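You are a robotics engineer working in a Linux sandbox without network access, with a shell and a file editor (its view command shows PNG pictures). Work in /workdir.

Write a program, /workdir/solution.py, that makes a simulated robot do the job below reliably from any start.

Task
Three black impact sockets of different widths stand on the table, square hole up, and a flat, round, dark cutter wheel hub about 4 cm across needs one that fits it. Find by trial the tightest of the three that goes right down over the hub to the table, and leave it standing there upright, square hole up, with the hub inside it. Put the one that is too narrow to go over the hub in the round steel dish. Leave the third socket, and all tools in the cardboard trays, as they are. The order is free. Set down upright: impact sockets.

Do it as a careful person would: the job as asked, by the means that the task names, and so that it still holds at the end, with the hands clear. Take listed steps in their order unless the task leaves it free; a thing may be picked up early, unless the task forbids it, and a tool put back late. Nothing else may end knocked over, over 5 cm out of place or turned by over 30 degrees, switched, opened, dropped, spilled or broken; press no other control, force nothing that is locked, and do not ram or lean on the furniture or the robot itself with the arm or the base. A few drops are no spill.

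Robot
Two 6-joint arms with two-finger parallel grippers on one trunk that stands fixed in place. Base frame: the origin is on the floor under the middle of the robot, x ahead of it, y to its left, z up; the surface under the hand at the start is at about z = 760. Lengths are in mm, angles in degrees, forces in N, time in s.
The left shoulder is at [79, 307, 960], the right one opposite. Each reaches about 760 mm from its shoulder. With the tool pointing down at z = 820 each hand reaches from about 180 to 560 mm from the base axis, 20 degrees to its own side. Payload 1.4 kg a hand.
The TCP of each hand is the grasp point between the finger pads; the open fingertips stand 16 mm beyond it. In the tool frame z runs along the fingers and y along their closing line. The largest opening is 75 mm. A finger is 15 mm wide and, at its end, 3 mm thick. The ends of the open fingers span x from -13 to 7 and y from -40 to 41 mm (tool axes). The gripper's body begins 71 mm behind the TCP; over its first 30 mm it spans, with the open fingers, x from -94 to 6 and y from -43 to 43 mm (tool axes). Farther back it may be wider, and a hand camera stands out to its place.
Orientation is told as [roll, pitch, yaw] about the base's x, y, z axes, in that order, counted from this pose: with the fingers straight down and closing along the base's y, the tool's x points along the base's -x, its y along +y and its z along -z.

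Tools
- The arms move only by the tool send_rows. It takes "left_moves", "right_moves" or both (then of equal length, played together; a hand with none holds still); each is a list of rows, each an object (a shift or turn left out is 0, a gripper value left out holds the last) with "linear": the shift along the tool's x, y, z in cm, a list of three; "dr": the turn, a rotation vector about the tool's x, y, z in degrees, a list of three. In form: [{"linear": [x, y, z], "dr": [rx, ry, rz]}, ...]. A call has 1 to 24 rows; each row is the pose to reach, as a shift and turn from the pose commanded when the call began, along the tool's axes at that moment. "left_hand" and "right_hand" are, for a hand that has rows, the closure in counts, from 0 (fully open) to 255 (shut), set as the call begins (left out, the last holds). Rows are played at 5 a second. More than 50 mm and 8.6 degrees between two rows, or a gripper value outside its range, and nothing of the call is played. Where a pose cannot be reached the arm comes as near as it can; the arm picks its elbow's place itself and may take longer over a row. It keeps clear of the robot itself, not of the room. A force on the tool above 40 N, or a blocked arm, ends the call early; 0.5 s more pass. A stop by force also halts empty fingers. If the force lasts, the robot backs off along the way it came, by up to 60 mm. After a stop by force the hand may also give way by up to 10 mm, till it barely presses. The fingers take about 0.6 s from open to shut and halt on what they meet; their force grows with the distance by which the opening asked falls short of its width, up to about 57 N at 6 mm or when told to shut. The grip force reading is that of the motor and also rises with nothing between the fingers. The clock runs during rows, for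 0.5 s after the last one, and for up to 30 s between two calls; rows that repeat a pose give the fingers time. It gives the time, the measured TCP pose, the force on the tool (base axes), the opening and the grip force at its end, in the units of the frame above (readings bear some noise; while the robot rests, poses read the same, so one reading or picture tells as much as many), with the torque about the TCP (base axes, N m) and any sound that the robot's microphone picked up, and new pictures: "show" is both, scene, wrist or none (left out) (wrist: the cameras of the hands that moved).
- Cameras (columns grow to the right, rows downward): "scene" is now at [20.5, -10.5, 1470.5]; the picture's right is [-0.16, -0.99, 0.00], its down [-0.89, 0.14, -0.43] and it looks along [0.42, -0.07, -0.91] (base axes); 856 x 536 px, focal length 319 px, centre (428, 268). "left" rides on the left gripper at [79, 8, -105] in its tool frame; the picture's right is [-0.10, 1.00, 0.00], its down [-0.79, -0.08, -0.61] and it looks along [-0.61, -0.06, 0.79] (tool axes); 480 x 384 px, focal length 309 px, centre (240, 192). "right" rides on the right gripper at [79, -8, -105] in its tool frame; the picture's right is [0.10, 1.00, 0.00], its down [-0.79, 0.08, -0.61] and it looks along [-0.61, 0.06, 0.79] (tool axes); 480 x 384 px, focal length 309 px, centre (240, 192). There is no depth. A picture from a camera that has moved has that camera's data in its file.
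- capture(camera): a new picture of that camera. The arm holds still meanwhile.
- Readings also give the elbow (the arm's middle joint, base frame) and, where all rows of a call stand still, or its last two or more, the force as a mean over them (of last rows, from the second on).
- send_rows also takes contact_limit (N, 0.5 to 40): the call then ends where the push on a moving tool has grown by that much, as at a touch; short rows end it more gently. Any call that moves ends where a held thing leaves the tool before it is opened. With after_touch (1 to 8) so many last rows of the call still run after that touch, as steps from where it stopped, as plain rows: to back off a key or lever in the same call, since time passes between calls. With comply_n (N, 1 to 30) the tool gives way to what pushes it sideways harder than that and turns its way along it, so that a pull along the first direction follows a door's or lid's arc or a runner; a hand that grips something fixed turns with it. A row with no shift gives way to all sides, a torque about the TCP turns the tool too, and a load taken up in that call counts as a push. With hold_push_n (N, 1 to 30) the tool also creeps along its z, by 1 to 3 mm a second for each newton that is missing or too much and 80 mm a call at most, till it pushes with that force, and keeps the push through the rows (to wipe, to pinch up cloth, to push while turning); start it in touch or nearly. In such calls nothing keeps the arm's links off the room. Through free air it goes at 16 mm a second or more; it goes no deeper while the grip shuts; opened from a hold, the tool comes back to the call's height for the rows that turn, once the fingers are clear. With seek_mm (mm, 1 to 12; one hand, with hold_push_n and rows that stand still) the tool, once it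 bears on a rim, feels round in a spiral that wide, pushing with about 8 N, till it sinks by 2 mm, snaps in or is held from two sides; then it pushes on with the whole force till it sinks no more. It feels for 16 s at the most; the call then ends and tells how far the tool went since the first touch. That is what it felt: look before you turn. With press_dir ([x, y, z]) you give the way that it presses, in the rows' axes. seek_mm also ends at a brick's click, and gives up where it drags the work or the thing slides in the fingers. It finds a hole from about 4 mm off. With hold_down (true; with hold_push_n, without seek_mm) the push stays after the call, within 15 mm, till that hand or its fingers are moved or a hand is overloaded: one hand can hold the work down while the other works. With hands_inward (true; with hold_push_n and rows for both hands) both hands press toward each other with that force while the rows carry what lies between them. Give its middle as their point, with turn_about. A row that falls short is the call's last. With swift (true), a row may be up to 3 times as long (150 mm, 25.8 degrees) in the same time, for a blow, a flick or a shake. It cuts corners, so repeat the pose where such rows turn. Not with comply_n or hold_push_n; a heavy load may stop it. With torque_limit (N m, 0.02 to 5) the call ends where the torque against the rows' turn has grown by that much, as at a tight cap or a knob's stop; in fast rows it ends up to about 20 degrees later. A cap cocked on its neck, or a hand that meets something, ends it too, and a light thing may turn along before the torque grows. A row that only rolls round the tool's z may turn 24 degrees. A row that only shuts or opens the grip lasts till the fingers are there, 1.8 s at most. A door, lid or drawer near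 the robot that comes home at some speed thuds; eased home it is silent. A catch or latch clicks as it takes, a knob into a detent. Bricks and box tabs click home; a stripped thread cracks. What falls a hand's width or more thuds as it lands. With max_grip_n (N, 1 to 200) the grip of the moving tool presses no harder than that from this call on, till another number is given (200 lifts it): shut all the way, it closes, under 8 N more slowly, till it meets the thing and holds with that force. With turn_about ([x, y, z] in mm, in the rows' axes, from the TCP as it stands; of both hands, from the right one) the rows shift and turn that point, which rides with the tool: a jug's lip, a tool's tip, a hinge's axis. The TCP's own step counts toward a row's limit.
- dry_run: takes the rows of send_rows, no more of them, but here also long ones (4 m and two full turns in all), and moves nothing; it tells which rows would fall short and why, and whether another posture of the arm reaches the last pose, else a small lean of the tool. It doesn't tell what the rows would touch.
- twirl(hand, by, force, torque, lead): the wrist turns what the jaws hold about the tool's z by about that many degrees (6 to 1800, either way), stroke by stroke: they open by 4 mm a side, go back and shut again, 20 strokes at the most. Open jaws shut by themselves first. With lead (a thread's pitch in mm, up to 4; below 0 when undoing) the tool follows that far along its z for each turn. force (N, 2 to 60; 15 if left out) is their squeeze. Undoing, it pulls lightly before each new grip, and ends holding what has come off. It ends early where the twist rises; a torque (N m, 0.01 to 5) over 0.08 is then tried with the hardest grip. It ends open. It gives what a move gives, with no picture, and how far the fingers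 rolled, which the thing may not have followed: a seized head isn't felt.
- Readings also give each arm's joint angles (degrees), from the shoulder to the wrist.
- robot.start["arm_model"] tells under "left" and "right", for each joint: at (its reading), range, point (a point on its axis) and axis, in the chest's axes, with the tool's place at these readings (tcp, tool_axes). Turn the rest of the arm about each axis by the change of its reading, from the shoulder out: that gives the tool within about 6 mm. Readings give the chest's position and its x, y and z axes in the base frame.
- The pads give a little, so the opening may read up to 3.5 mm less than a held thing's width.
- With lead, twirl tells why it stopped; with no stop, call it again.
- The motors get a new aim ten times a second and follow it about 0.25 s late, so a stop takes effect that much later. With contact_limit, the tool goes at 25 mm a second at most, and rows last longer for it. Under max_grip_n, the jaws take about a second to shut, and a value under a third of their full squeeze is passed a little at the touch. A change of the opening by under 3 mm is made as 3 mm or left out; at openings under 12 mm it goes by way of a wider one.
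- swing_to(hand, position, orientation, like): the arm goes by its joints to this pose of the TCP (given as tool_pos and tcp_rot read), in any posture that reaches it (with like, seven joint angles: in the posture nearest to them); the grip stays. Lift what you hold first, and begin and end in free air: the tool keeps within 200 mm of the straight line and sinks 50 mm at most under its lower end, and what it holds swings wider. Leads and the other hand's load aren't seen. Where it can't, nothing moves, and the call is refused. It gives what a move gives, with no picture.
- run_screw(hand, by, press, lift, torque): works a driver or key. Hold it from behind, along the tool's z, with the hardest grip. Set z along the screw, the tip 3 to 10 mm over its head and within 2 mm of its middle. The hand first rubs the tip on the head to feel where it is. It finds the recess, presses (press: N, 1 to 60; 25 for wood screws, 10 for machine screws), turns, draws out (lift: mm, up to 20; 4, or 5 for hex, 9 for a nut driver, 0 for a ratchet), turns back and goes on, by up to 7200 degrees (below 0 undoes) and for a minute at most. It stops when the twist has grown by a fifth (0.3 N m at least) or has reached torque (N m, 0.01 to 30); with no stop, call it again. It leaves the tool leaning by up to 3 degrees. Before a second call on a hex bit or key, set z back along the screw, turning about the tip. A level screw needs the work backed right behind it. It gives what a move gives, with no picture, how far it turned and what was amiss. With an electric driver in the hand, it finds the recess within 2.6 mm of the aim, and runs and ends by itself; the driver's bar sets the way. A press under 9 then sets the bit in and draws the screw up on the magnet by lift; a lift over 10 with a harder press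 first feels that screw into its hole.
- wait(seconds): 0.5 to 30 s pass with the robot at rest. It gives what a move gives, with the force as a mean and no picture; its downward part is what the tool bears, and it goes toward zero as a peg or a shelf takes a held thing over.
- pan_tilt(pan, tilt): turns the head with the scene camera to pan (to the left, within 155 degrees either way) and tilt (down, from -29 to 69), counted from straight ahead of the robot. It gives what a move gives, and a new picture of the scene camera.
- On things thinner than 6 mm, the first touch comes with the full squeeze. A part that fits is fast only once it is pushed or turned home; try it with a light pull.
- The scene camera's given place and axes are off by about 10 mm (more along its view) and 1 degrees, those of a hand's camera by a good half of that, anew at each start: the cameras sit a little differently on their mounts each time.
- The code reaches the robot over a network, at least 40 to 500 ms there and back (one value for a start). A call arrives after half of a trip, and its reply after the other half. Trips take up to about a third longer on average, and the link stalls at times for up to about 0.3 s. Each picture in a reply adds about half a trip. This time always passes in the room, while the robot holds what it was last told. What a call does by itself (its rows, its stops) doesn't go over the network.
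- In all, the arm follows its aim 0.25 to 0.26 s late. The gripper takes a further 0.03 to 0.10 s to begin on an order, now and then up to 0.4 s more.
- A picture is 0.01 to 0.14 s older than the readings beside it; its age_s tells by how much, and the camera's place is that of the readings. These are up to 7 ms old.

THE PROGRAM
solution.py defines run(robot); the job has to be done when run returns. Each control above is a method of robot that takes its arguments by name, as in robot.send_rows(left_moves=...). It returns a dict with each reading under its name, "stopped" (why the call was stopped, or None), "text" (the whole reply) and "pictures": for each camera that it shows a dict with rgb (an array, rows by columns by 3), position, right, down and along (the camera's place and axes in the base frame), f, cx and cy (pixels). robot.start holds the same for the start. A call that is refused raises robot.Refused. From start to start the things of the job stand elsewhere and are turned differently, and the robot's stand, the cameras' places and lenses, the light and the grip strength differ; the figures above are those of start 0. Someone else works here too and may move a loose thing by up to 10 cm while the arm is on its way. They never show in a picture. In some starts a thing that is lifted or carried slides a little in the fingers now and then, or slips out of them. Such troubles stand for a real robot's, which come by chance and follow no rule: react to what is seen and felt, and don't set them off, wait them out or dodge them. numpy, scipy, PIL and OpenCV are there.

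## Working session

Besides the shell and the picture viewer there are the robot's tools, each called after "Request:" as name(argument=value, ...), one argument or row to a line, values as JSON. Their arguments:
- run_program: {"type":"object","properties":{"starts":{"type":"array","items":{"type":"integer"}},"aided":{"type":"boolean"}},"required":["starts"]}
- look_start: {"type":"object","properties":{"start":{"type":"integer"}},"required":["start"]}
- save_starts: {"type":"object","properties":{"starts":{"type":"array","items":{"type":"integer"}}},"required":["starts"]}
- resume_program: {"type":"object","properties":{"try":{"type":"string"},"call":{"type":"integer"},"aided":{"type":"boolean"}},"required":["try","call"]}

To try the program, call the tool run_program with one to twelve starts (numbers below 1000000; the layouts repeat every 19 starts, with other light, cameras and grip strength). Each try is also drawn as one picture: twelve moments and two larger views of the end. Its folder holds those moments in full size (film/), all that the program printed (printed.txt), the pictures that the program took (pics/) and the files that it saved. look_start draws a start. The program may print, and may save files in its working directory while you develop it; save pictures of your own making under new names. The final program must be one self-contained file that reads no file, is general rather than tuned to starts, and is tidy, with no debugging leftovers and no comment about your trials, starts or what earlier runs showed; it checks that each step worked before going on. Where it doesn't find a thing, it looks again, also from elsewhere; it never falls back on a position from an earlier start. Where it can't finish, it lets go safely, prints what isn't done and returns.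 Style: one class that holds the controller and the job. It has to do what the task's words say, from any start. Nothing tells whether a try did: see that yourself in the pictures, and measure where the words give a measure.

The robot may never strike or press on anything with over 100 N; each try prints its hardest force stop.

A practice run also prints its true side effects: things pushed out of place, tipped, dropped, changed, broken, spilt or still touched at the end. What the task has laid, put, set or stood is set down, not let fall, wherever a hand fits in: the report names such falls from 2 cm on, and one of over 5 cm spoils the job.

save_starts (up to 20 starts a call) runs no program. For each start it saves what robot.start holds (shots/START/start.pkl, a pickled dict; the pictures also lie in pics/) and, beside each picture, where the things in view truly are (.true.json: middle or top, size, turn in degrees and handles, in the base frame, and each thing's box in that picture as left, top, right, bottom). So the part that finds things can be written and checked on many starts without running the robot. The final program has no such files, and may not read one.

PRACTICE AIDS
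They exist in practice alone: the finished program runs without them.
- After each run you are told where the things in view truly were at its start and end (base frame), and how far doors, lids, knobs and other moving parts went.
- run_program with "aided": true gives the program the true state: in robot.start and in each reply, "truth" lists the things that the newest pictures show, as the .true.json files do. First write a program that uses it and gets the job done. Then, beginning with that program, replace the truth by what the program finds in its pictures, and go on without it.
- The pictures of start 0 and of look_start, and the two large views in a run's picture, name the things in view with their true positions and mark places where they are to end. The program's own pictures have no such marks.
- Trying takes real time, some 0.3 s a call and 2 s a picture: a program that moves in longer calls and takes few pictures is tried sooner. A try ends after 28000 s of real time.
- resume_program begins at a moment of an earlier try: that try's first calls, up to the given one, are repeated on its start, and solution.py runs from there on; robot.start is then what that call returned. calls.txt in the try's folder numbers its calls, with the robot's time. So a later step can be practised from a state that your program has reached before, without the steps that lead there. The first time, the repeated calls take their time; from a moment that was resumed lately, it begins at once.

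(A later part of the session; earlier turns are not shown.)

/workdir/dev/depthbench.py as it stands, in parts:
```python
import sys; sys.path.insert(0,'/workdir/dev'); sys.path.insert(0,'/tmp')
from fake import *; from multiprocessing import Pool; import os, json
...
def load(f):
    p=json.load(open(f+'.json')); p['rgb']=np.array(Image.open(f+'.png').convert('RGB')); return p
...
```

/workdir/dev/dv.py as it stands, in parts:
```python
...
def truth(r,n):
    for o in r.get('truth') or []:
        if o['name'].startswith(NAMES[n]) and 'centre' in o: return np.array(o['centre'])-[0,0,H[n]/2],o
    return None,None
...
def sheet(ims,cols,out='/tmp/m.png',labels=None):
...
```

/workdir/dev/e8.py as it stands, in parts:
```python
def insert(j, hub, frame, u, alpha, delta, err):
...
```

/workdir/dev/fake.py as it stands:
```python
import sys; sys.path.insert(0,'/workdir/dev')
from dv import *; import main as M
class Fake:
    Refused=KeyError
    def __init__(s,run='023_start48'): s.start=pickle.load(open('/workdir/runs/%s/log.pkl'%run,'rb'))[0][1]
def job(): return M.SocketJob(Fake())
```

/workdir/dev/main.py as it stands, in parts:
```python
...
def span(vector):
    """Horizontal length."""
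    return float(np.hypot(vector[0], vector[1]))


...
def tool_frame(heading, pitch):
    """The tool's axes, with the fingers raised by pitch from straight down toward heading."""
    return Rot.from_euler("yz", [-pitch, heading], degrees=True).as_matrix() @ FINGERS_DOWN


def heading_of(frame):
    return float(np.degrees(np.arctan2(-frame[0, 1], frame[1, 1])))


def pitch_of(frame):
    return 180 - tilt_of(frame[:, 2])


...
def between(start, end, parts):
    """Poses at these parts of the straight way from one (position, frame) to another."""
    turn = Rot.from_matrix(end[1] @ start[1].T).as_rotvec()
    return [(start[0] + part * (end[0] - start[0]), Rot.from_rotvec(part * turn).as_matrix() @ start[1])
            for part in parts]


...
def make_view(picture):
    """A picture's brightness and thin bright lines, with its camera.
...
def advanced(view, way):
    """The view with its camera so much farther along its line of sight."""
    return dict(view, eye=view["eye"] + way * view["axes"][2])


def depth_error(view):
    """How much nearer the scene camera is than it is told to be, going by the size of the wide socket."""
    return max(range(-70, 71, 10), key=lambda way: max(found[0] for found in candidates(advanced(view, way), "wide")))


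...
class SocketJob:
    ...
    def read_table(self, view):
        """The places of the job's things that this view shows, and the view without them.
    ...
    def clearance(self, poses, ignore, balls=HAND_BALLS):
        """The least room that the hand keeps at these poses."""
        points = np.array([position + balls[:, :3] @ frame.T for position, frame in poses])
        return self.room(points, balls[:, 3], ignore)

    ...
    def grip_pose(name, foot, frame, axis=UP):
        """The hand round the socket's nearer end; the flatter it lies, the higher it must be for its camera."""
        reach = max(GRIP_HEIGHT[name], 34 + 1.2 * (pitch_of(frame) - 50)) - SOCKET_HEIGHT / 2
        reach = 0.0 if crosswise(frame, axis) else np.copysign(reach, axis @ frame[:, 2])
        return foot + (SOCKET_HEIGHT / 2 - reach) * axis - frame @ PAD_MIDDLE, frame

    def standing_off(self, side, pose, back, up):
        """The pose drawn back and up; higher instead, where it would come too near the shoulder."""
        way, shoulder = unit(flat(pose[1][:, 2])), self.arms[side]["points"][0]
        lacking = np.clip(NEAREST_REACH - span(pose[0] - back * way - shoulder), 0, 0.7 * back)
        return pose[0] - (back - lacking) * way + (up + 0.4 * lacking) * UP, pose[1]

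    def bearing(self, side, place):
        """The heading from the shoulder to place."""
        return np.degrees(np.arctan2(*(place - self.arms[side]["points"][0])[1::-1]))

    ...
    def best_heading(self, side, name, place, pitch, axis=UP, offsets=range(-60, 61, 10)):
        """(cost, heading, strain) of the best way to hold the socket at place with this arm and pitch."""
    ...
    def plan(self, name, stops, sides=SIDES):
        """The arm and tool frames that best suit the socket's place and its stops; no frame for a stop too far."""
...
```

View /tmp/v220.png

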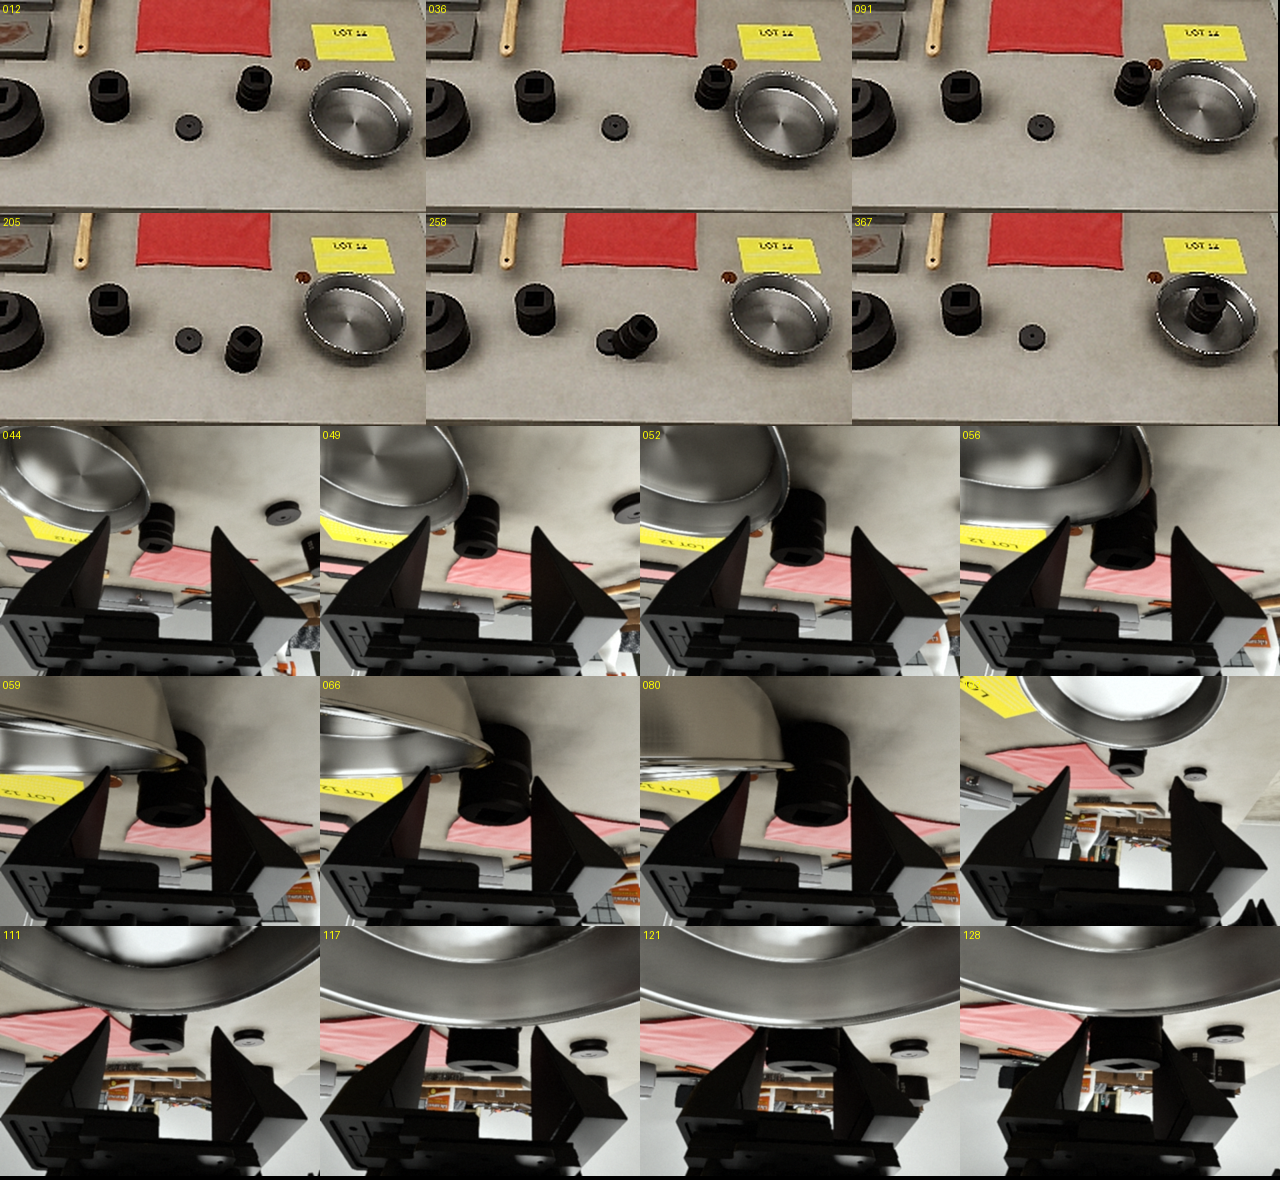

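```bash
cd /workdir; cat > /tmp/t7.py <<'EOF'
import sys; sys.path.insert(0,'/workdir/dev')
from fake import *; import json
from depthbench import load
np.set_printoptions(suppress=True,precision=1,linewidth=200)
d='/workdir/runs/050_start220/pics/'
j=job(); v=M.make_view(load(d+'012_scene')); sh=M.depth_error(v); print('shift',sh)
j.places,_=j.read_table(M.advanced(v,sh)); print(j.places)
j.places,j.scene=j.read_table(M.advanced(M.make_view(load(d+'036_scene')),sh)); print(j.places, M.span(j.places['narrow']-j.places['dish']))
hub, dish = j.places["hub"] + 14 * M.UP, j.places["dish"] + 13.5 * M.UP
side,fr=j.plan('narrow',[hub,dish]); print(side,[None if f is None else (round(M.heading_of(f)),round(M.pitch_of(f))) for f in fr])
for pitch in M.PITCHES:
    row=[]
    for off in range(-60,61,10):
        h=j.bearing('right',j.places['narrow'])+off; g=j.grip_pose('narrow',j.places['narrow'],M.tool_frame(h,pitch))
        row.append(j.clearance([j.standing_off('right',g,*s) for s in M.APPROACH],'narrow'))
    print(pitch,np.array(row),np.array(j.best_heading('right','narrow',j.places['narrow'],pitch)))
print('bearing',j.bearing('right',j.places['narrow']))
for n in ['044','049','052','056','059','063','066','069','073','076','080','103','111','117']:
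    p=json.load(open(d+n+'_right.json')); a=np.array(p['along']); print(n,np.array(p['position']),'head',np.degrees(np.arctan2(a[1],a[0])).round(),'elev',np.degrees(np.arcsin(a[2])).round())
EOF
OMP_NUM_THREADS=1 python /tmp/t7.py; cat dev/planbench.py
```

```text
shift 0
{'dish': array([ 510., -291.,  760.]), 'wide': array([513., 230., 760.]), 'middle': array([548.,  77., 760.]), 'narrow': array([ 563., -143.,  760.]), 'hub': array([506., -43., 760.])}
{'dish': array([ 507., -292.,  760.]), 'wide': array([513., 230., 760.]), 'middle': array([548.,  77., 760.]), 'narrow': array([ 566., -195.,  760.]), 'hub': array([505., -43., 760.])} 113.53413583587978
right [(12, 26), (30, 26), (1, 26)]
26 [-6.3 -5.8 -5.8 -5.8 -5.  -0.7  2.2  3.6  3.6  3.6  5.6  8.1  3.7] [141.   11.7   0. ]
32 [-6.6 -6.1 -6.1 -6.1 -5.2 -1.   1.9  3.2  4.2  4.2  7.   9.5  4.5] [150.1  11.7   0. ]
38 [-6.8 -6.5 -6.5 -6.5 -5.3 -1.2  1.5 -0.9 -0.9  2.5  8.4 11.   5.7] [160.3  11.7   0. ]
44 [ -7.   -6.8  -6.8  -6.8  -5.5  -1.3  -5.5 -15.2 -15.2 -10.6   0.2   2.9  -5.5] [202.9  61.7   0. ]
48 [ -7.1  -7.1  -7.1  -7.1  -5.6  -1.5  -9.6 -24.7 -24.9 -17.5  -7.2  -4.  -13.2] [396.9   1.7   0. ]
52 [ -7.2  -7.2  -7.3  -7.3  -5.6  -1.5 -10.5 -30.2 -34.6 -25.1 -12.   -9.6 -19.9] [410.9   1.7   0. ]
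55 [ -7.3  -5.5  -5.5  -5.5  -5.5  -1.6 -10.6 -30.3 -37.1 -27.6 -15.  -15.  -21.1] [420.5   1.7   0. ]
58 [ -6.2  -5.3  -3.   -3.   -2.1  -0.6 -10.9 -30.6 -37.4 -27.2 -18.7 -18.7 -20.7] [266.4   1.7   0. ]
61 [ -6.3  -5.3  -2.4   1.2   1.3   2.1 -11.4 -31.2 -37.9 -26.6 -22.3 -22.3 -22.3] [111.4   1.7   0. ]
64 [ -2.6  -2.6  -2.2   2.2   4.7   5.2 -12.2 -32.  -37.5 -25.9 -25.9 -25.9 -25.9] [71.2  1.7  0. ]
67 [  0.    1.7   1.8   4.1   7.5   6.  -13.2 -33.  -36.6 -29.5 -29.5 -29.4 -29.5] [63.2 -8.3  0. ]
bearing 11.714458662593273
044 [ 336.  -255.7  923.3] head 15.0 elev -28.0
049 [ 384.7 -245.6  894.6] head 15.0 elev -28.0
052 [ 416.2 -240.   873.5] head 15.0 elev -28.0
056 [ 441.3 -235.8  859.3] head 15.0 elev -27.0
059 [ 452.7 -233.5  853.2] head 15.0 elev -28.0
063 [ 457.6 -230.9  852.9] head 14.0 elev -28.0
066 [ 460.8 -227.5  852.2] head 14.0 elev -28.0
069 [ 461.1 -227.2  852.2] head 14.0 elev -28.0
073 [ 461.7 -226.   851.8] head 14.0 elev -28.0
076 [ 461.8 -225.2  851.6] head 14.0 elev -28.0
080 [ 462.5 -223.6  848.9] head 14.0 elev -27.0
103 [ 473.4 -406.3  902.4] head 66.0 elev -15.0
111 [ 505.5 -334.7  851.9] head 67.0 elev -17.0
117 [ 524.4 -302.3  829.3] head 66.0 elev -18.0
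# offline: the plan for a socket that has been moved by up to 100 mm
import sys; sys.path.insert(0,'/workdir/dev')
from fake import *; import time, json
from multiprocessing import Pool
def layout(s):
    T=json.load(open(glob.glob('/workdir/shots/%d/pics/*scene*.true.json'%s)[0])); T=T if isinstance(T,list) else T.get('things',T); P={}
    for o in T:
        for k,n in (('loose impact','narrow'),('large impact','middle'),('cutter wheel','hub'),('steel parts','dish'),('giant','wide')):
            if o['name'].startswith(k): c=o.get('centre') or o.get('middle'); P[n]=np.array([c[0],c[1],760.])
    return P
def one(seed):
    g=np.random.default_rng(seed); s=seed%19; j=job(); j.places=P=layout(s); name='narrow' if seed%4 else 'middle'
    while True:
        a=g.uniform(0,6.283); d=g.uniform(40,100)*np.array([np.cos(a),np.sin(a),0]); p=P[name]+d
        if all(M.span(p-w)>M.RADIUS[o]+M.RADIUS[name]+8 for o,w in P.items() if o!=name): break
    P[name]=p; out='%3d L%2d %s hub %s at %s:'%(seed,s,name[0],P['hub'][:2].round(),(p-P['hub'])[:2].round()); worst=99
    stops=[P['hub']+14*M.UP,P['dish']+13*M.UP] if name=='narrow' else [P['hub']]
    for k in range(int(sys.argv[3])):
        try: side,fr=j.plan(name,stops)
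        except RuntimeError: return -99,out+' UNREACHABLE'
        gp=j.grip_pose(name,p,fr[0]); cl=j.clearance([j.standing_off(side,gp,*s) for s in M.APPROACH],name)
        eye,front=gp[0]+gp[1]@j.arms[side]['eye'],p-25*M.unit(M.flat(gp[1][:,2]))
        hid=sum(j.room(np.linspace(front+aside*gp[1][:,1],eye,14),0,name)<2 for aside in (-20,0,20))
        q,miss=j.solve(side,gp,j.arms[side]['at'])
        out+=' | %s p%d o%d cl%d h%d e%d %s'%(side[0],M.pitch_of(fr[0])+.5,M.heading_of(fr[0])-j.bearing(side,p),cl,hid,q[2],''.join('-' if f is None else '+' for f in fr[1:]))
        j.approaches.append((side,p,M.heading_of(fr[0]))); worst=min(worst,cl)
    return worst,out
if __name__=='__main__':
    np.set_printoptions(precision=0)
    R=Pool(2).map(one,range(int(sys.argv[1]),int(sys.argv[2])))
    print(np.percentile([r[0] for r in R],[0,2,5,10,25,50]))
    for w,o in sorted(R)[:int(sys.argv[4])]: print(o.replace('. ',' ').replace('.]',']').replace('  ',' '))
```

```bash
cd /workdir; cat > /tmp/t8.py <<'EOF'
import sys,glob,re,os; import numpy as np
seen={}
for run in sorted(glob.glob('/workdir/runs/0[2-9]*_start*')):
    if not os.path.exists(run+'/log.pkl'): continue
    sys.path.insert(0,'/workdir/dev')
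    import pickle
    try: L=pickle.load(open(run+'/log.pkl','rb'))
    except Exception: continue
    from dv import truth
    T={}; best=999; d0=None
    for t,r in L:
        for n in ('narrow','dish'):
            p,o=truth(r,n)
            if p is not None: T[n]=p
        if len(T)==2:
            if d0 is None: d0=T['dish']
            if r.get('call')=='pan_tilt':
                d=np.hypot(*(T['narrow']-T['dish'])[:2])
                if d>70: best=min(best,d)
    if d0 is not None and (best<140 or np.hypot(*(T['dish']-d0)[:2])>4): print(run.split('/')[-1],round(best),'dish moved',round(np.hypot(*(T['dish']-d0)[:2])))
EOF
OMP_NUM_THREADS=1 timeout 550 python /tmp/t8.py; cat dev/moved.py | head -30
```

```text
021_start10 158 dish moved 6
022_start11 103 dish moved 0
023_start40 115 dish moved 0
025_start48 139 dish moved 0
031_start14 127 dish moved 3
039_start11 105 dish moved 0
039_start12 108 dish moved 17
039_start2 158 dish moved 5
039_start4 93 dish moved 280
039_start8 131 dish moved 0
040_start4 113 dish moved 0
041_start2 999 dish moved 5
042_start64 139 dish moved 0
044_start76 158 dish moved 4
import sys; sys.path.insert(0,'/workdir/dev')
from dv import *
for run in sorted(glob.glob('runs/'+sys.argv[1])):
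    try: L=pickle.load(open(run+'/log.pkl','rb'))
    except Exception: continue
    for n in NAMES:
        p0=None; touched=False
        for i,(t,r) in enumerate(L):
            p,o=truth(r,n)
            if p is not None:
                if p0 is None: p0=p
                elif np.linalg.norm(p-p0)>30:
                    print(run[5:],n,i,p0[:2],p[:2],'d %.0f'%np.linalg.norm(p-p0),'r %.0f -> %.0f'%tuple(min(np.hypot(q[0]-60,q[1]-s) for s in(300,-300)) for q in(p0,p))); break
                elif np.linalg.norm(p-p0)>2.5: break
```

```bash
cd /workdir; cat dev/main.py dev/wrap.py > solution.py; cat dev/tr.py | head -40; cat dev/dv.py
```

```text
import sys; sys.path.insert(0,'/workdir/dev')
from dv import *
L=pickle.load(open(glob.glob('/workdir/runs/'+sys.argv[1])[0]+'/log.pkl','rb')); side=sys.argv[2]; n=sys.argv[3]
for a in sys.argv[4:]:
    x,y=map(int,a.split('-'))
    for i in range(x,y+1):
        t,r=L[i]; p,o=truth(r,n)
        print(i,r.get('t'),t[-26:],r.get('call')[:5],r.get(side+'_tool_pos'),r.get(side+'_tcp_rot'),r.get(side+'_gripper_width'),r.get(side+'_grasp_force'),None if p is None else (o['centre'],o.get('tilt')),str(r.get('stopped') or '')[:40])
import pickle,numpy as np,sys,cv2,glob
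sys.path.insert(0,'/workdir/dev')
from PIL import Image
np.set_printoptions(suppress=True,linewidth=200,precision=2)
NAMES={'narrow':'loose impact','middle':'large impact','wide':'giant impact','hub':'cutter wheel','dish':'steel parts'}
H={'narrow':56,'middle':56,'wide':84,'hub':14,'dish':42}
def truth(r,n):
    for o in r.get('truth') or []:
        if o['name'].startswith(NAMES[n]) and 'centre' in o: return np.array(o['centre'])-[0,0,H[n]/2],o
    return None,None
def draw(pic,fits,k=3,box=None,gamma=.6):
    a=(255*(np.array(pic['rgb'])/255.)**gamma).astype('uint8')
    if box is None:
        P=np.vstack([f['outline'] for f in fits]); c=((P.min(0)+P.max(0))/2).astype(int); h=int(200/k)
        x0=int(np.clip(c[0]-h,0,a.shape[1]-2*h));y0=int(np.clip(c[1]-h,0,a.shape[0]-2*h)); box=(x0,y0,x0+2*h,y0+2*h)
    a=cv2.resize(a[box[1]:box[3],box[0]:box[2]],None,fx=k,fy=k,interpolation=cv2.INTER_CUBIC)
    for f in fits:
        z,px,n,sh,res,ag,seen,w=f['dbg']
        for p,g,s in zip(px,ag,seen):
            q=((p-box[:2]+.5)*k-.5)
            cv2.circle(a,(int(round(q[0])),int(round(q[1]))),1,(0,255,0) if g else (255,0,0) if s else (0,100,255),-1)
    return a
def sheet(ims,cols,out='/tmp/m.png',labels=None):
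    h=max(i.shape[0] for i in ims);w=max(i.shape[1] for i in ims)
    W=np.zeros((h*((len(ims)+cols-1)//cols),w*cols,3),'uint8')
    for j,i in enumerate(ims):
        i=i.copy()
        if labels: cv2.putText(i,labels[j],(3,14),0,.45,(255,255,0),1)
        W[j//cols*h:j//cols*h+i.shape[0],j%cols*w:j%cols*w+i.shape[1]]=i
    Image.fromarray(W).save(out)
```

Request:
run_program(
  starts=[220],
  aided=true,
)

```text
start 220: the program ran to its end; ended at 174 s after 185 calls; force stops 0; side effects: none; picture: runs/051_start220/film.png
truly, at the start (base frame, mm): large impact socket middle [540.0, 70.0, 788.0], turned -90.0 degrees; cutter wheel hub middle [500.0, -50.0, 767.0], turned -90.0 degrees; loose impact socket middle [560.0, -150.0, 788.0], turned -90.0 degrees; dish top [510.0, -300.0, 774.0], turned -90.0 degrees; giant impact socket middle [500.0, 220.0, 802.0], turned -90.0 degrees; steel parts dish middle [510.0, -300.0, 781.0], turned -90.0 degrees; coin middle [630.0, -240.0, 761.0], turned -90.0 degrees; lot ticket middle [680.0, -330.0, 760.0], turned -90.0 degrees
truly, at the end (base frame, mm): large impact socket middle [513.0, -45.0, 788.0], turned -102.0 degrees; loose impact socket middle [511.0, -301.0, 802.0], turned -106.0 degrees; dish top [510.0, -300.0, 774.0], turned -90.0 degrees; giant impact socket middle [500.0, 220.0, 802.0], turned -90.0 degrees; steel flat bar middle [450.0, -620.0, 764.0], turned -90.0 degrees; steel parts dish middle [510.0, -300.0, 781.0], turned -90.0 degrees; vice jaw middle [375.0, -810.0, 830.0], slid to 0.0 (shut 0.0, open 80.0); vice screw bar middle [301.0, -810.0, 806.0], turned to 0.0 degrees (shut 0.0, open 200.0)
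truly, parts that move: vice jaw slides from 0 (shut) to 80 (open) mm: 0 at the start, 0 to 0 on the way, 0 at the end; vice screw bar turns from 0 (shut) to 200 (open) degrees: 0 at the start, 0 to 0 on the way, 0 at the end; pliers handle turns from 0 (shut) to 32 (open) degrees: 1.2 at the start, 0.8 to 1.2 on the way, 0.8 at the end; cash box key turns from 0 (shut) to 90 (open) degrees: 0 at the start, 0 to 0 on the way, 0 at the end
Done: the narrowest socket stands in the dish, the next one over the hub.
```

```bash
cd /workdir; (cat dev/main.py dev/wrap.py; echo "ORIG='051_start220'; ROUNDS=4; STATE={}") > solution.py
```

```text
(no output)
```

Request:
resume_program(
  try="050_start220",
  call=31,
  aided=true,
)

```text
start 220: the program ran to its end; ended at 171 s after 134 calls; force stops 0; side effects: socket tipped; loose impact socket was let fall 3 cm into its place; picture: runs/052_start220/film.png
truly, at the start (base frame, mm): large impact socket middle [540.0, 70.0, 788.0], turned -90.0 degrees; cutter wheel hub middle [500.0, -50.0, 767.0], turned -90.0 degrees; loose impact socket middle [560.0, -150.0, 788.0], turned -90.0 degrees; dish top [510.0, -300.0, 774.0], turned -90.0 degrees; giant impact socket middle [500.0, 220.0, 802.0], turned -90.0 degrees; steel parts dish middle [510.0, -300.0, 781.0], turned -90.0 degrees; coin middle [630.0, -240.0, 761.0], turned -90.0 degrees; lot ticket middle [680.0, -330.0, 760.0], turned -90.0 degrees
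truly, at the end (base frame, mm): large impact socket middle [540.0, 70.0, 788.0], turned -90.0 degrees; cutter wheel hub middle [511.0, -43.0, 767.0], turned -88.0 degrees; loose impact socket middle [494.0, -279.0, 799.0], turned 65.0 degrees; dish top [519.0, -294.0, 774.0], turned -98.0 degrees; giant impact socket middle [500.0, 220.0, 802.0], turned -90.0 degrees; steel flat bar middle [450.0, -620.0, 764.0], turned -90.0 degrees; steel parts dish middle [519.0, -294.0, 781.0], turned -98.0 degrees; vice jaw middle [375.0, -810.0, 830.0], slid to 0.0 (shut 0.0, open 80.0); vice screw bar middle [301.0, -810.0, 806.0], turned to 0.0 degrees (shut 0.0, open 200.0)
truly, parts that move: vice jaw slides from 0 (shut) to 80 (open) mm: 0 at the start, 0 to 0 on the way, 0 at the end; vice screw bar turns from 0 (shut) to 200 (open) degrees: 0 at the start, 0 to 0 on the way, 0 at the end; cash box key turns from 0 (shut) to 90 (open) degrees: 0 at the start, 0 to 0 on the way, 0 at the end; pliers handle turns from 0 (shut) to 32 (open) degrees: 1.2 at the start, 1.2 to 1.2 on the way, 1.2 at the end
Starting over: the hand does not settle round the narrow socket
Starting over: the socket left the fingers
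Not done: the socket that is too narrow does not stand in the dish.
Not done: no socket stands over the hub.
```

```bash
cd /workdir; cut -c1-200 runs/052_start220/notes.txt | head -70; python dev/tr.py '052*' right dish 8-42 | cut -c1-200
```

```text
  4  46.4 survey {'dish': [-2.0, 8.0, 0.0], 'wide': [13.0, 10.0, 0.0], 'middle': [7.0, 7.0, 0.0], 'narrow': [3.0, 7.0, 0.0], 'hub': [5.0, 7.0, 0.0]}
  4  46.4 plan right pitch 26 [12, 30, 1]
 11  55.2   locate narrow d [  0.9  -9.3 -15.5] ax [ 1.0  1.5 57.3] sup 1.00 m 0.92 n 60 true [ 563.0 -202.0  760.0]
 11  55.2 first right narrow axis [  0.0   0.0 100.0] bias [  3.1  -5.8 -13.0] true [ 563.0 -202.0  760.0] 0
 11  55.2 plan right pitch 26 [12, 30, 1]
 15  59.1   locate narrow d [-1.1 -2.5  3.6] ax [ 0.1  0.3 57.3] sup 1.00 m 0.95 n 57 true [ 563.0 -202.0  760.0]
 18  61.6   locate narrow d [ 0.0 -0.4  1.4] ax [-0.3 -0.0 57.3] sup 1.00 m 0.94 n 56 true [ 563.0 -202.0  760.0]
 21  64.1   locate narrow d [-0.1  0.6  0.7] ax [ 0.5 -0.1 57.3] sup 0.80 m 0.74 n 45 true [ 563.0 -202.0  760.0]
 24  66.6   locate narrow d [3.2 4.8 0.6] ax [ 0.3 -0.2 57.3] sup 1.00 m 0.91 n 54 true [ 566.0 -198.0  760.0]
 27  69.0   locate narrow d [0.5 2.5 0.1] ax [ 0.3 -0.4 57.3] sup 1.00 m 0.92 n 54 true [ 567.0 -197.0  760.0]
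 30  71.4   locate narrow d [-0.2  0.4 -0.1] ax [ 0.4 -0.3 57.3] sup 1.00 m 0.91 n 55 true [ 567.0 -197.0  760.0]
 33  73.8   locate narrow d [0.5 0.2 0.0] ax [ 0.3 -0.3 57.3] sup 1.00 m 0.93 n 55 true [ 567.0 -197.0  760.0]
 36  76.2   locate narrow d [ 0.0  0.6 -0.3] ax [ 0.5 -0.3 57.3] sup 1.00 m 0.93 n 55 true [ 568.0 -196.0  760.0]
 39  78.6   locate narrow d [0.0 0.1 0.1] ax [ 0.5 -0.3 57.3] sup 1.00 m 0.89 n 55 true [ 568.0 -196.0  760.0]
 42  81.0   locate narrow d [-0.1  0.1  0.1] ax [ 0.5 -0.3 57.3] sup 1.00 m 0.89 n 56 true [ 568.0 -196.0  760.0]
 42  81.0 EXC /pick/grip RuntimeError('the hand does not settle round the narrow socket')
 52  90.9 survey {'dish': [1.0, 8.0, 0.0], 'wide': [13.0, 10.0, 0.0], 'middle': [7.0, 7.0, 0.0], 'narrow': [3.0, 6.0, 0.0], 'hub': [5.0, 7.0, 0.0]}
 52  90.9 plan right pitch 38 [62, 30, 2]
 62 102.2   locate narrow d [-13.1   3.4  -2.5] ax [ 3.4  0.6 57.2] sup 0.95 m 0.84 n 60 true [ 568.0 -196.0  760.0]
 62 102.2 first right narrow axis [  0.0   0.0 100.0] bias [-0.1  5.6 -5.4] true [ 568.0 -196.0  760.0] 0
 62 102.2 plan right pitch 38 [62, 30, 2]
 66 105.9   locate narrow d [ 1.0 -4.3 -0.8] ax [-0.2 -0.3 57.3] sup 0.97 m 0.88 n 56 true [ 568.0 -196.0  760.0]
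 69 108.3   locate narrow d [-0.1 -1.9  0.2] ax [ 0.4  0.6 57.3] sup 0.96 m 0.88 n 53 true [ 568.0 -196.0  760.0]
 72 110.8   locate narrow d [ 0.4 -1.4 -0.8] ax [-0.5 -0.2 57.3] sup 1.00 m 0.89 n 53 true [ 568.0 -196.0  760.0]
 75 113.2   locate narrow d [-1.1 -3.8 -2.3] ax [ 2.0  5.7 57.0] sup 0.80 m 0.47 n 44 true [ 568.0 -196.0  760.0]
 78 116.6   locate narrow none true [ 568.0 -196.0  760.0]
 78 116.6   locate narrow none true [ 568.0 -196.0  760.0]
 78 116.6   locate narrow none true [ 568.0 -196.0  760.0]
 78 116.6   locate narrow none true [ 568.0 -196.0  760.0]
 78 116.6   locate narrow none true [ 568.0 -196.0  760.0]
 79 118.5   inhand [ 5.3  0.0 -2.3] tilt [2.5 5.4] true [ 568.0 -196.0  760.0] 0 mouth [ 572.1 -196.1  750.9]
 81 120.2 gripped right head 62 axis [-70.8   0.0 -70.6] w 44.4 q3 72
 81 120.2 picked eye [-4.4 -1.8 -5.2] bend [ 0.7 -3.7 -0.9] bias [  1.1  -2.8 -11.7] w 44.4 q3 72
 84 122.3   locate narrow none true [ 566.0 -199.0  771.0]
 84 122.3   locate narrow none true [ 566.0 -199.0  771.0]
 84 122.3   locate narrow none true [ 566.0 -199.0  771.0]
 84 122.3   locate narrow none true [ 566.0 -199.0  771.0]
 84 122.3   locate narrow none true [ 566.0 -199.0  771.0]
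 85 124.2   inhand [ 5.3  0.0 -2.3] tilt [-0.1  0.4] true [ 566.0 -199.0  771.0] 5 mouth [ 572.8 -196.7  762.4]
 93 130.8   inhand [4.3 0.8 0.7] tilt [-2.6 -0.7] true [ 511.0 -108.0  814.0] 6 mouth [ 524.3 -105.1  802.9]
 93 130.8   hub rel [ 11.8 -53.8  40.3] true [ 12.3 -57.6  40.0]
 98 134.9   inhand [10.0  0.2  1.1] tilt [-11.6  -7.5] true [492.0 -59.0 782.0] 14 mouth [509.8 -52.9 772.0]
 98 134.9   hub rel [-2.6 -3.0  8.7] true [-2.4 -5.4  8.8]
109 144.2   inhand [10.5  0.3  0.3] tilt [-1.6 -0.6] true [515.0 -46.0 774.0] 2 mouth [524.7 -44.6 763.7]
109 144.2 trial False [12.3  5.3 14.4] true [515.0 -46.0 774.0] 2 hub [511.0 -43.0 760.0]
111 145.6   inhand [10.5  0.3  0.4] tilt [-1.4 -0.6] true [515.0 -46.0 774.0] 2 mouth [524.7 -44.4 763.7]
125 160.3 EXC /put_in_dish/carry/skim/move/swing RuntimeError('the socket left the fingers')
133 167.8 survey {'dish': [-1.0, 8.0, 0.0], 'wide': [13.0, 10.0, 0.0], 'middle': [7.0, 7.0, 0.0], 'narrow': [0.0, 9.0, 2.0], 'hub': [7.0, 7.0, 0.0]}
134 170.6 survey {'dish': [-1.0, 8.0, 0.0], 'wide': [13.0, 10.0, 0.0], 'middle': [7.0, 7.0, 0.0], 'narrow': [0.0, 9.0, 2.0], 'hub': [7.0, 7.0, 0.0]}
8 53.1 pick/first_look/move/swing swing [423.4, -264.7, 909.1] [0.5, -25.2, 2.9] 74.9 0.0 ([510.0, -300.0, 781.0], 0) 
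9 54.1 pick/first_look/move/swing swing [444.0, -220.0, 876.4] [0.0, -25.7, 11.5] 74.9 0.0 ([510.0, -300.0, 781.0], 0) 
10 55.2 /pick/first_look/look wait [444.0, -219.9, 876.5] [0.0, -25.7, 11.5] 74.9 0.0 ([510.0, -300.0, 781.0], 0) 
11 None /pick/first_look/look captu None None None None ([510.0, -300.0, 781.0], 0) 
12 57.0 /pick/grip/move/swing swing [469.3, -217.6, 853.9] [-0.7, -25.6, 12.1] 74.9 0.0 ([510.0, -300.0, 781.0], 0) 
13 58.0 /pick/grip/move/swing swing [497.5, -214.9, 831.5] [-0.9, -24.8, 12.2] 74.9 0.1 ([510.0, -300.0, 781.0], 0) 
14 59.1 /pick/grip/look wait [497.9, -215.0, 831.7] [-1.2, -24.9, 12.3] 74.9 0.0 ([510.0, -300.0, 781.0], 0) 
15 None /pick/grip/look captu None None None None ([510.0, -300.0, 781.0], 0) 
16 60.5 /pick/grip/move/swing swing [528.8, -210.8, 812.9] [-1.7, -24.5, 12.5] 74.9 0.0 ([510.0, -300.0, 781.0], 0) 
17 61.6 /pick/grip/look wait [528.9, -210.7, 813.0] [-1.8, -24.6, 12.5] 74.9 0.1 ([510.0, -300.0, 781.0], 0) 
18 None /pick/grip/look captu None None None None ([510.0, -300.0, 781.0], 0) 
19 63.0 /pick/grip/move/swing swing [556.9, -207.7, 799.5] [-2.4, -24.5, 12.5] 74.9 0.1 ([510.0, -285.0, 793.0], 18) 
20 64.1 /pick/grip/look wait [556.9, -207.6, 799.7] [-2.4, -24.5, 12.5] 74.9 0.1 ([510.0, -285.0, 793.0], 18) 
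21 None /pick/grip/look captu None None None None ([510.0, -285.0, 793.0], 18) 
22 65.4 /pick/grip/move/swing swing [565.4, -205.6, 792.8] [-2.6, -24.0, 12.4] 74.9 0.1 ([519.0, -285.0, 799.0], 30) 
23 66.6 /pick/grip/look wait [565.6, -206.0, 792.9] [-2.6, -24.0, 12.4] 74.9 0.0 ([519.0, -285.0, 799.0], 30) 
24 None /pick/grip/look captu None None None None ([519.0, -285.0, 799.0], 30) 
25 67.9 /pick/grip/move/swing swing [569.2, -203.6, 792.6] [-2.6, -23.9, 12.4] 74.9 0.1 ([525.0, -286.0, 799.0], 30) 
26 69.0 /pick/grip/look wait [569.3, -203.6, 792.6] [-2.6, -23.9, 12.4] 74.9 0.0 ([525.0, -286.0, 799.0], 30) 
27 None /pick/grip/look captu None None None None ([525.0, -286.0, 799.0], 30) 
28 70.3 /pick/grip/move/swing swing [569.5, -202.8, 792.3] [-2.9, -24.0, 12.2] 74.9 0.1 ([525.0, -286.0, 799.0], 30) 
29 71.4 /pick/grip/look wait [569.5, -202.9, 792.3] [-2.9, -24.0, 12.3] 74.9 0.0 ([525.0, -286.0, 799.0], 30) 
30 None /pick/grip/look captu None None None None ([525.0, -286.0, 799.0], 30) 
31 72.7 /pick/grip/move/swing swing [570.6, -202.2, 792.0] [-3.1, -24.2, 12.3] 74.9 0.1 ([527.0, -286.0, 800.0], 31) 
32 73.8 /pick/grip/look wait [570.6, -202.3, 791.9] [-3.1, -24.2, 12.4] 74.9 0.1 ([527.0, -287.0, 800.0], 31) 
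33 None /pick/grip/look captu None None None None ([527.0, -287.0, 800.0], 31) 
34 75.1 /pick/grip/move/swing swing [571.3, -201.5, 790.9] [-3.1, -24.3, 12.5] 74.9 0.1 ([530.0, -287.0, 801.0], 33) 
35 76.2 /pick/grip/look wait [571.3, -201.4, 790.9] [-3.1, -24.3, 12.5] 74.9 0.0 ([530.0, -287.0, 801.0], 33) 
36 None /pick/grip/look captu None None None None ([530.0, -287.0, 801.0], 33) 
37 77.5 /pick/grip/move/swing swing [571.4, -201.2, 790.7] [-3.3, -24.3, 12.5] 74.9 0.0 ([530.0, -287.0, 801.0], 33) 
38 78.6 /pick/grip/look wait [571.5, -201.2, 790.7] [-3.3, -24.3, 12.5] 74.9 0.1 ([530.0, -287.0, 801.0], 33) 
39 None /pick/grip/look captu None None None None ([530.0, -287.0, 801.0], 33) 
40 79.9 /pick/grip/move/swing swing [571.5, -201.0, 790.7] [-3.4, -24.3, 12.6] 74.9 0.6 ([530.0, -287.0, 801.0], 33) 
41 81.0 /pick/grip/look wait [571.5, -201.0, 790.7] [-3.4, -24.3, 12.6] 74.9 0.2 ([531.0, -287.0, 801.0], 33) 
42 None /pick/grip/look captu None None None None ([531.0, -287.0, 801.0], 33) 
```

View /workdir/runs/052_start220/film.png

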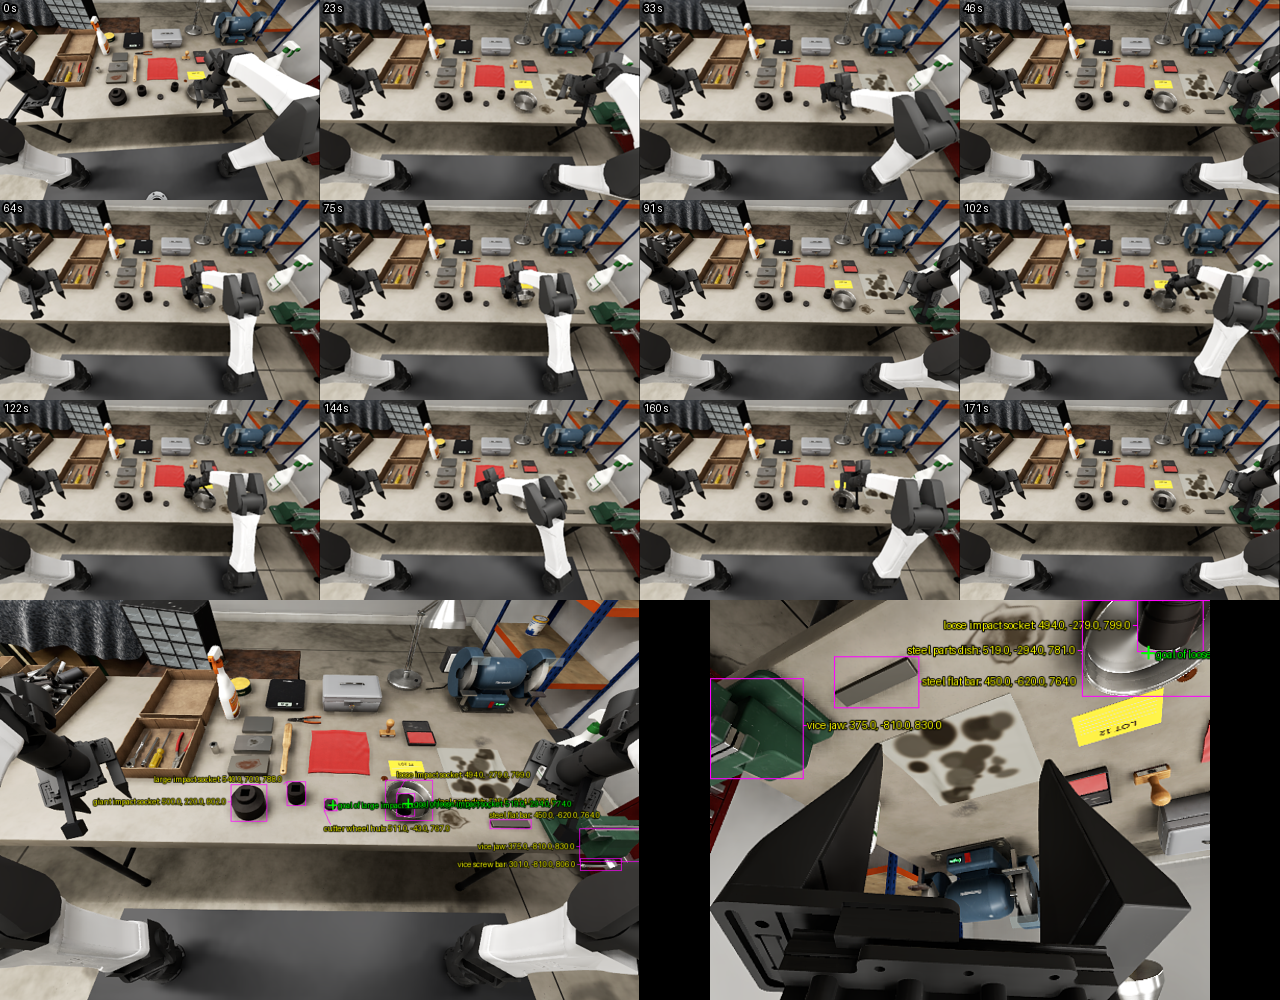

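```bash
cd /workdir; tail -3 runs/052_start220/calls.txt; (cat dev/main.py dev/wrap.py; echo "ORIG='051_start220'; ROUNDS=12; STATE={'too_narrow':True}") > solution.py; python - <<'EOF'
import sys; sys.path.insert(0,'/workdir/dev')
from dv import *
L=pickle.load(open('/workdir/runs/052_start220/log.pkl','rb'))
for i in range(112,135):
    t,r=L[i]; p,o=truth(r,'narrow'); print(i,t[-30:],r.get('right_tool_pos'),r.get('right_gripper_width'),o and (o['centre'],o.get('tilt')))
EOF
```

```text
163 166.7 s swing_to
164 167.8 s pan_tilt
165 170.6 s pan_tilt
112 _in_dish/carry/skim/move/swing [527.7, -42.6, 814.3] 43.2 ([511.0, -47.0, 805.0], 2)
113 _in_dish/carry/skim/move/swing [533.3, -40.0, 822.3] 43.2 ([517.0, -45.0, 813.0], 2)
114 _in_dish/carry/skim/move/swing [529.9, -69.9, 816.4] 42.2 ([510.0, -74.0, 805.0], 4)
115 _in_dish/carry/skim/move/swing [532.6, -95.0, 825.1] 42.0 ([513.0, -98.0, 814.0], 5)
116 _in_dish/carry/skim/move/swing [530.1, -123.3, 822.2] 42.0 ([511.0, -126.0, 812.0], 4)
117 _in_dish/carry/skim/move/swing [532.7, -136.7, 840.3] 42.0 ([513.0, -138.0, 830.0], 5)
118 _in_dish/carry/skim/move/swing [529.6, -150.9, 847.9] 42.0 ([510.0, -152.0, 838.0], 4)
119 _in_dish/carry/skim/move/swing [533.2, -177.5, 856.1] 42.0 ([514.0, -179.0, 845.0], 5)
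120 _in_dish/carry/skim/move/swing [529.9, -206.1, 853.3] 42.0 ([511.0, -207.0, 843.0], 5)
121 _in_dish/carry/skim/move/swing [530.7, -233.3, 854.1] 42.0 ([512.0, -234.0, 844.0], 5)
122 _in_dish/carry/skim/move/swing [529.5, -261.7, 853.9] 42.0 ([511.0, -262.0, 843.0], 5)
123 _in_dish/carry/skim/move/swing [536.0, -287.2, 867.2] 0.0 ([495.0, -275.0, 800.0], 95)
124 _in_dish/carry/skim/move/swing [535.9, -287.3, 867.0] 0.0 ([494.0, -279.0, 799.0], 94)
125 _in_dish/carry/skim/move/swing [534.8, -287.4, 865.7] 74.9 ([494.0, -279.0, 799.0], 94)
126 /survey/park/move/swing [514.4, -288.1, 882.6] 74.9 ([494.0, -279.0, 799.0], 94)
127 /survey/park/move/swing [495.1, -288.4, 901.0] 74.9 ([494.0, -279.0, 799.0], 94)
128 /survey/park/move/swing [477.4, -330.5, 926.4] 74.9 ([494.0, -279.0, 799.0], 94)
129 /survey/park/move/swing [452.1, -366.8, 954.5] 74.9 ([494.0, -279.0, 799.0], 94)
130 /survey/park/move/swing [420.7, -399.3, 983.8] 74.9 ([494.0, -279.0, 799.0], 94)
131 /survey/park/move/swing [382.7, -423.4, 1011.7] 74.9 ([494.0, -279.0, 799.0], 94)
132 /survey/park/move/swing [339.9, -439.6, 1040.5] 74.9 ([494.0, -279.0, 799.0], 94)
133 /survey [339.6, -439.3, 1041.9] 74.9 ([494.0, -279.0, 799.0], 94)
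134 /survey [339.7, -439.4, 1042.1] 74.9 ([494.0, -279.0, 799.0], 94)
```

Request:
resume_program(
  try="052_start220",
  call=165,
  aided=true,
)

```text
start 220: the program ran to its end; ended at 388 s after 222 calls; force stops 0; side effects: none; picture: runs/053_start220/film.png
truly, at the start (base frame, mm): large impact socket middle [540.0, 70.0, 788.0], turned -90.0 degrees; cutter wheel hub middle [500.0, -50.0, 767.0], turned -90.0 degrees; loose impact socket middle [560.0, -150.0, 788.0], turned -90.0 degrees; dish top [510.0, -300.0, 774.0], turned -90.0 degrees; giant impact socket middle [500.0, 220.0, 802.0], turned -90.0 degrees; steel parts dish middle [510.0, -300.0, 781.0], turned -90.0 degrees; coin middle [630.0, -240.0, 761.0], turned -90.0 degrees; lot ticket middle [680.0, -330.0, 760.0], turned -90.0 degrees
truly, at the end (base frame, mm): large impact socket middle [501.0, -51.0, 788.0], turned -103.0 degrees; loose impact socket middle [520.0, -294.0, 802.0], turned -127.0 degrees; dish top [519.0, -294.0, 774.0], turned -98.0 degrees; giant impact socket middle [500.0, 220.0, 802.0], turned -90.0 degrees; steel flat bar middle [450.0, -620.0, 764.0], turned -90.0 degrees; steel parts dish middle [519.0, -294.0, 781.0], turned -98.0 degrees; vice jaw middle [375.0, -810.0, 830.0], slid to 0.0 (shut 0.0, open 80.0); vice screw bar middle [301.0, -810.0, 806.0], turned to 0.0 degrees (shut 0.0, open 200.0)
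truly, parts that move: vice jaw slides from 0 (shut) to 80 (open) mm: 0 at the start, 0 to 0 on the way, 0 at the end; vice screw bar turns from 0 (shut) to 200 (open) degrees: 0 at the start, 0 to 0 on the way, 0 at the end; pliers handle turns from 0 (shut) to 32 (open) degrees: 1.2 at the start, 0.8 to 1.2 on the way, 0.8 at the end
Starting over: the socket left the fingers
Starting over: the socket left the fingers
Done: the narrowest socket stands in the dish, the next one over the hub.
```

```bash
cd /workdir; grep -v -E "locate|inhand|hub rel" runs/053_start220/notes.txt | cut -c1-220
```

```text
  4 175.7 survey {'dish': [0.0, 8.0, 0.0], 'wide': [13.0, 10.0, 0.0], 'middle': [7.0, 7.0, 0.0], 'narrow': [2.0, 7.0, -0.0], 'hub': [5.0, 7.0, 0.0]}
  4 175.7 plan right pitch 44 [-26, 2]
 10 183.4 first right narrow axis [ -0.0  -0.0 100.0] bias [  1.7  -9.3 -16.2] true [ 495.0 -279.0  774.0] 0
 10 183.4 plan right pitch 44 [-26, 2]
 28 200.2 gripped right head -26 axis [-72.0  -0.1 -69.4] w 44.4 q3 116
 28 200.2 picked eye [-5.0 -1.8 -8.1] bend [-2.8 -2.3  2.4] bias [  3.3 -10.7  -7.2] w 44.4 q3 116
 36 208.9 EXC /put_in_dish/carry/skim/move/swing RuntimeError('the socket left the fingers')
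 46 218.3 survey {'dish': [1.0, 8.0, 0.0], 'wide': [13.0, 10.0, 0.0], 'middle': [7.0, 7.0, 0.0], 'narrow': [0.0, 8.0, -0.0], 'hub': [5.0, 7.0, 0.0]}
 46 218.3 plan right pitch 44 [2, 2]
 52 226.0 first right narrow axis [  0.0  -0.0 100.0] bias [  9.8  -6.6 -10.5] true [ 514.0 -294.0  774.0] 0
 52 226.0 plan right pitch 44 [2, 2]
 70 245.7 gripped right head 2 axis [-71.8   1.2 -69.6] w 44.2 q3 116
 70 245.7 picked eye [-5.0 -1.8 -8.1] bend [-1.4 -3.0  1.3] bias [ 6.7 -8.3 -9.1] w 44.2 q3 116
 75 251.3 EXC /put_in_dish/carry/skim/move/swing RuntimeError('the socket left the fingers')
 85 260.8 survey {'dish': [1.0, 8.0, 0.0], 'wide': [13.0, 10.0, 0.0], 'middle': [7.0, 7.0, 0.0], 'narrow': [-1.0, 9.0, -0.0], 'hub': [5.0, 7.0, 0.0]}
 85 260.8 plan right pitch 44 [-38, -38]
 92 269.4 first right narrow axis [ -0.0   0.0 100.0] bias [  8.4 -13.7 -10.3] true [ 515.0 -293.0  774.0] 0
 92 269.4 plan right pitch 44 [-38, -38]
110 285.7 gripped right head -38 axis [-74.5  -0.1 -66.7] w 43.7 q3 106
110 285.7 picked eye [-5.0 -1.8 -8.1] bend [-2.7 -1.0  2.3] bias [  5.5 -12.6  -6.4] w 43.7 q3 106
134 306.1 stood True aim [ 523.1 -298.6  767.1] true {'middle': ([540.0, 70.0, 760.0], 0), 'narrow': ([520.0, -294.0, 774.0], 0)}
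141 315.2 survey {'dish': [1.0, 8.0, 0.0], 'wide': [13.0, 10.0, 0.0], 'middle': [7.0, 7.0, 0.0], 'narrow': [0.0, 8.0, -0.0], 'hub': [5.0, 7.0, 0.0]}
141 315.2 plan left pitch 44 [-25, -38]
149 324.2 first left middle axis [  0.0  -0.0 100.0] bias [ -5.3 -15.2   1.5] true [540.0  70.0 760.0] 0
149 324.2 plan left pitch 44 [-25, -38]
168 341.4 gripped left head -25 axis [-69.3   0.6 -72.1] w 58.3 q3 102
168 341.4 picked eye [1.6 1.2 9.6] bend [-0.8  3.4  0.6] bias [-5.0 -9.0  6.0] w 58.3 q3 102
200 366.8 trial True [ 1.3 -0.6  4.2] true [500.0 -50.0 765.0] 0 hub [501.0 -51.0 760.0]
200 366.8 slide [ 1.7 -4.9  0.0]
212 377.5 stood True aim [501.7 -56.9 769.9] true {'middle': ([501.0, -51.0, 760.0], 0), 'narrow': ([520.0, -294.0, 774.0], 0)}
222 387.7 survey {'dish': [1.0, 8.0, 0.0], 'wide': [13.0, 10.0, 0.0], 'middle': [5.0, 7.0, 0.0], 'narrow': [0.0, 8.0, -0.0], 'hub': [4.0, 3.0, 0.0]}
```

```bash
cd /workdir; python - <<'EOF'
import sys; sys.path.insert(0,'/workdir/dev')
from dv import *
L=pickle.load(open('/workdir/runs/053_start220/log.pkl','rb'))
for i in range(1,11):
    t,r=L[i]; p,o=truth(r,'narrow'); print(i,t[-30:],r.get('t'),o and {k:o[k] for k in o if k in('centre','tilt','size','turn')})
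A=pickle.load(open('/workdir/runs/052_start220/log.pkl','rb'))
ims=[cv2.resize(np.array(x['pictures']['scene']['rgb'])[220:330,460:600],None,fx=4,fy=4,interpolation=cv2.INTER_CUBIC) for x in (A[134][1],L[4][1])]
sheet(ims,2,labels=['052 end','053 first survey'])
EOF
```

```text
1  172.8 {'centre': [495.0, -279.0, 802.0], 'size': [50.0, 50.0, 56.0], 'tilt': 0}
2 /survey/park/move/swing 173.6 {'centre': [495.0, -279.0, 802.0], 'size': [50.0, 50.0, 56.0], 'tilt': 0}
3 /survey/park/move/swing 174.5 {'centre': [495.0, -279.0, 802.0], 'size': [50.0, 50.0, 56.0], 'tilt': 0}
4 /survey 175.7 {'centre': [495.0, -279.0, 802.0], 'size': [50.0, 50.0, 56.0], 'tilt': 0}
5 /pick/first_look/move/swing 179.3 {'centre': [495.0, -279.0, 802.0], 'size': [50.0, 50.0, 56.0], 'tilt': 0}
6 /pick/first_look/move/swing 180.3 {'centre': [495.0, -279.0, 802.0], 'size': [50.0, 50.0, 56.0], 'tilt': 0}
7 /pick/first_look/move/swing 181.3 {'centre': [495.0, -279.0, 802.0], 'size': [50.0, 50.0, 56.0], 'tilt': 0}
8 /pick/first_look/move/swing 182.3 {'centre': [495.0, -279.0, 802.0], 'size': [50.0, 50.0, 56.0], 'tilt': 0}
9 /pick/first_look/look 183.4 {'centre': [495.0, -279.0, 802.0], 'size': [50.0, 50.0, 56.0], 'tilt': 0}
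10 /pick/first_look/look None {'centre': [495.0, -279.0, 802.0], 'size': [50.0, 50.0, 56.0], 'tilt': 0}
```

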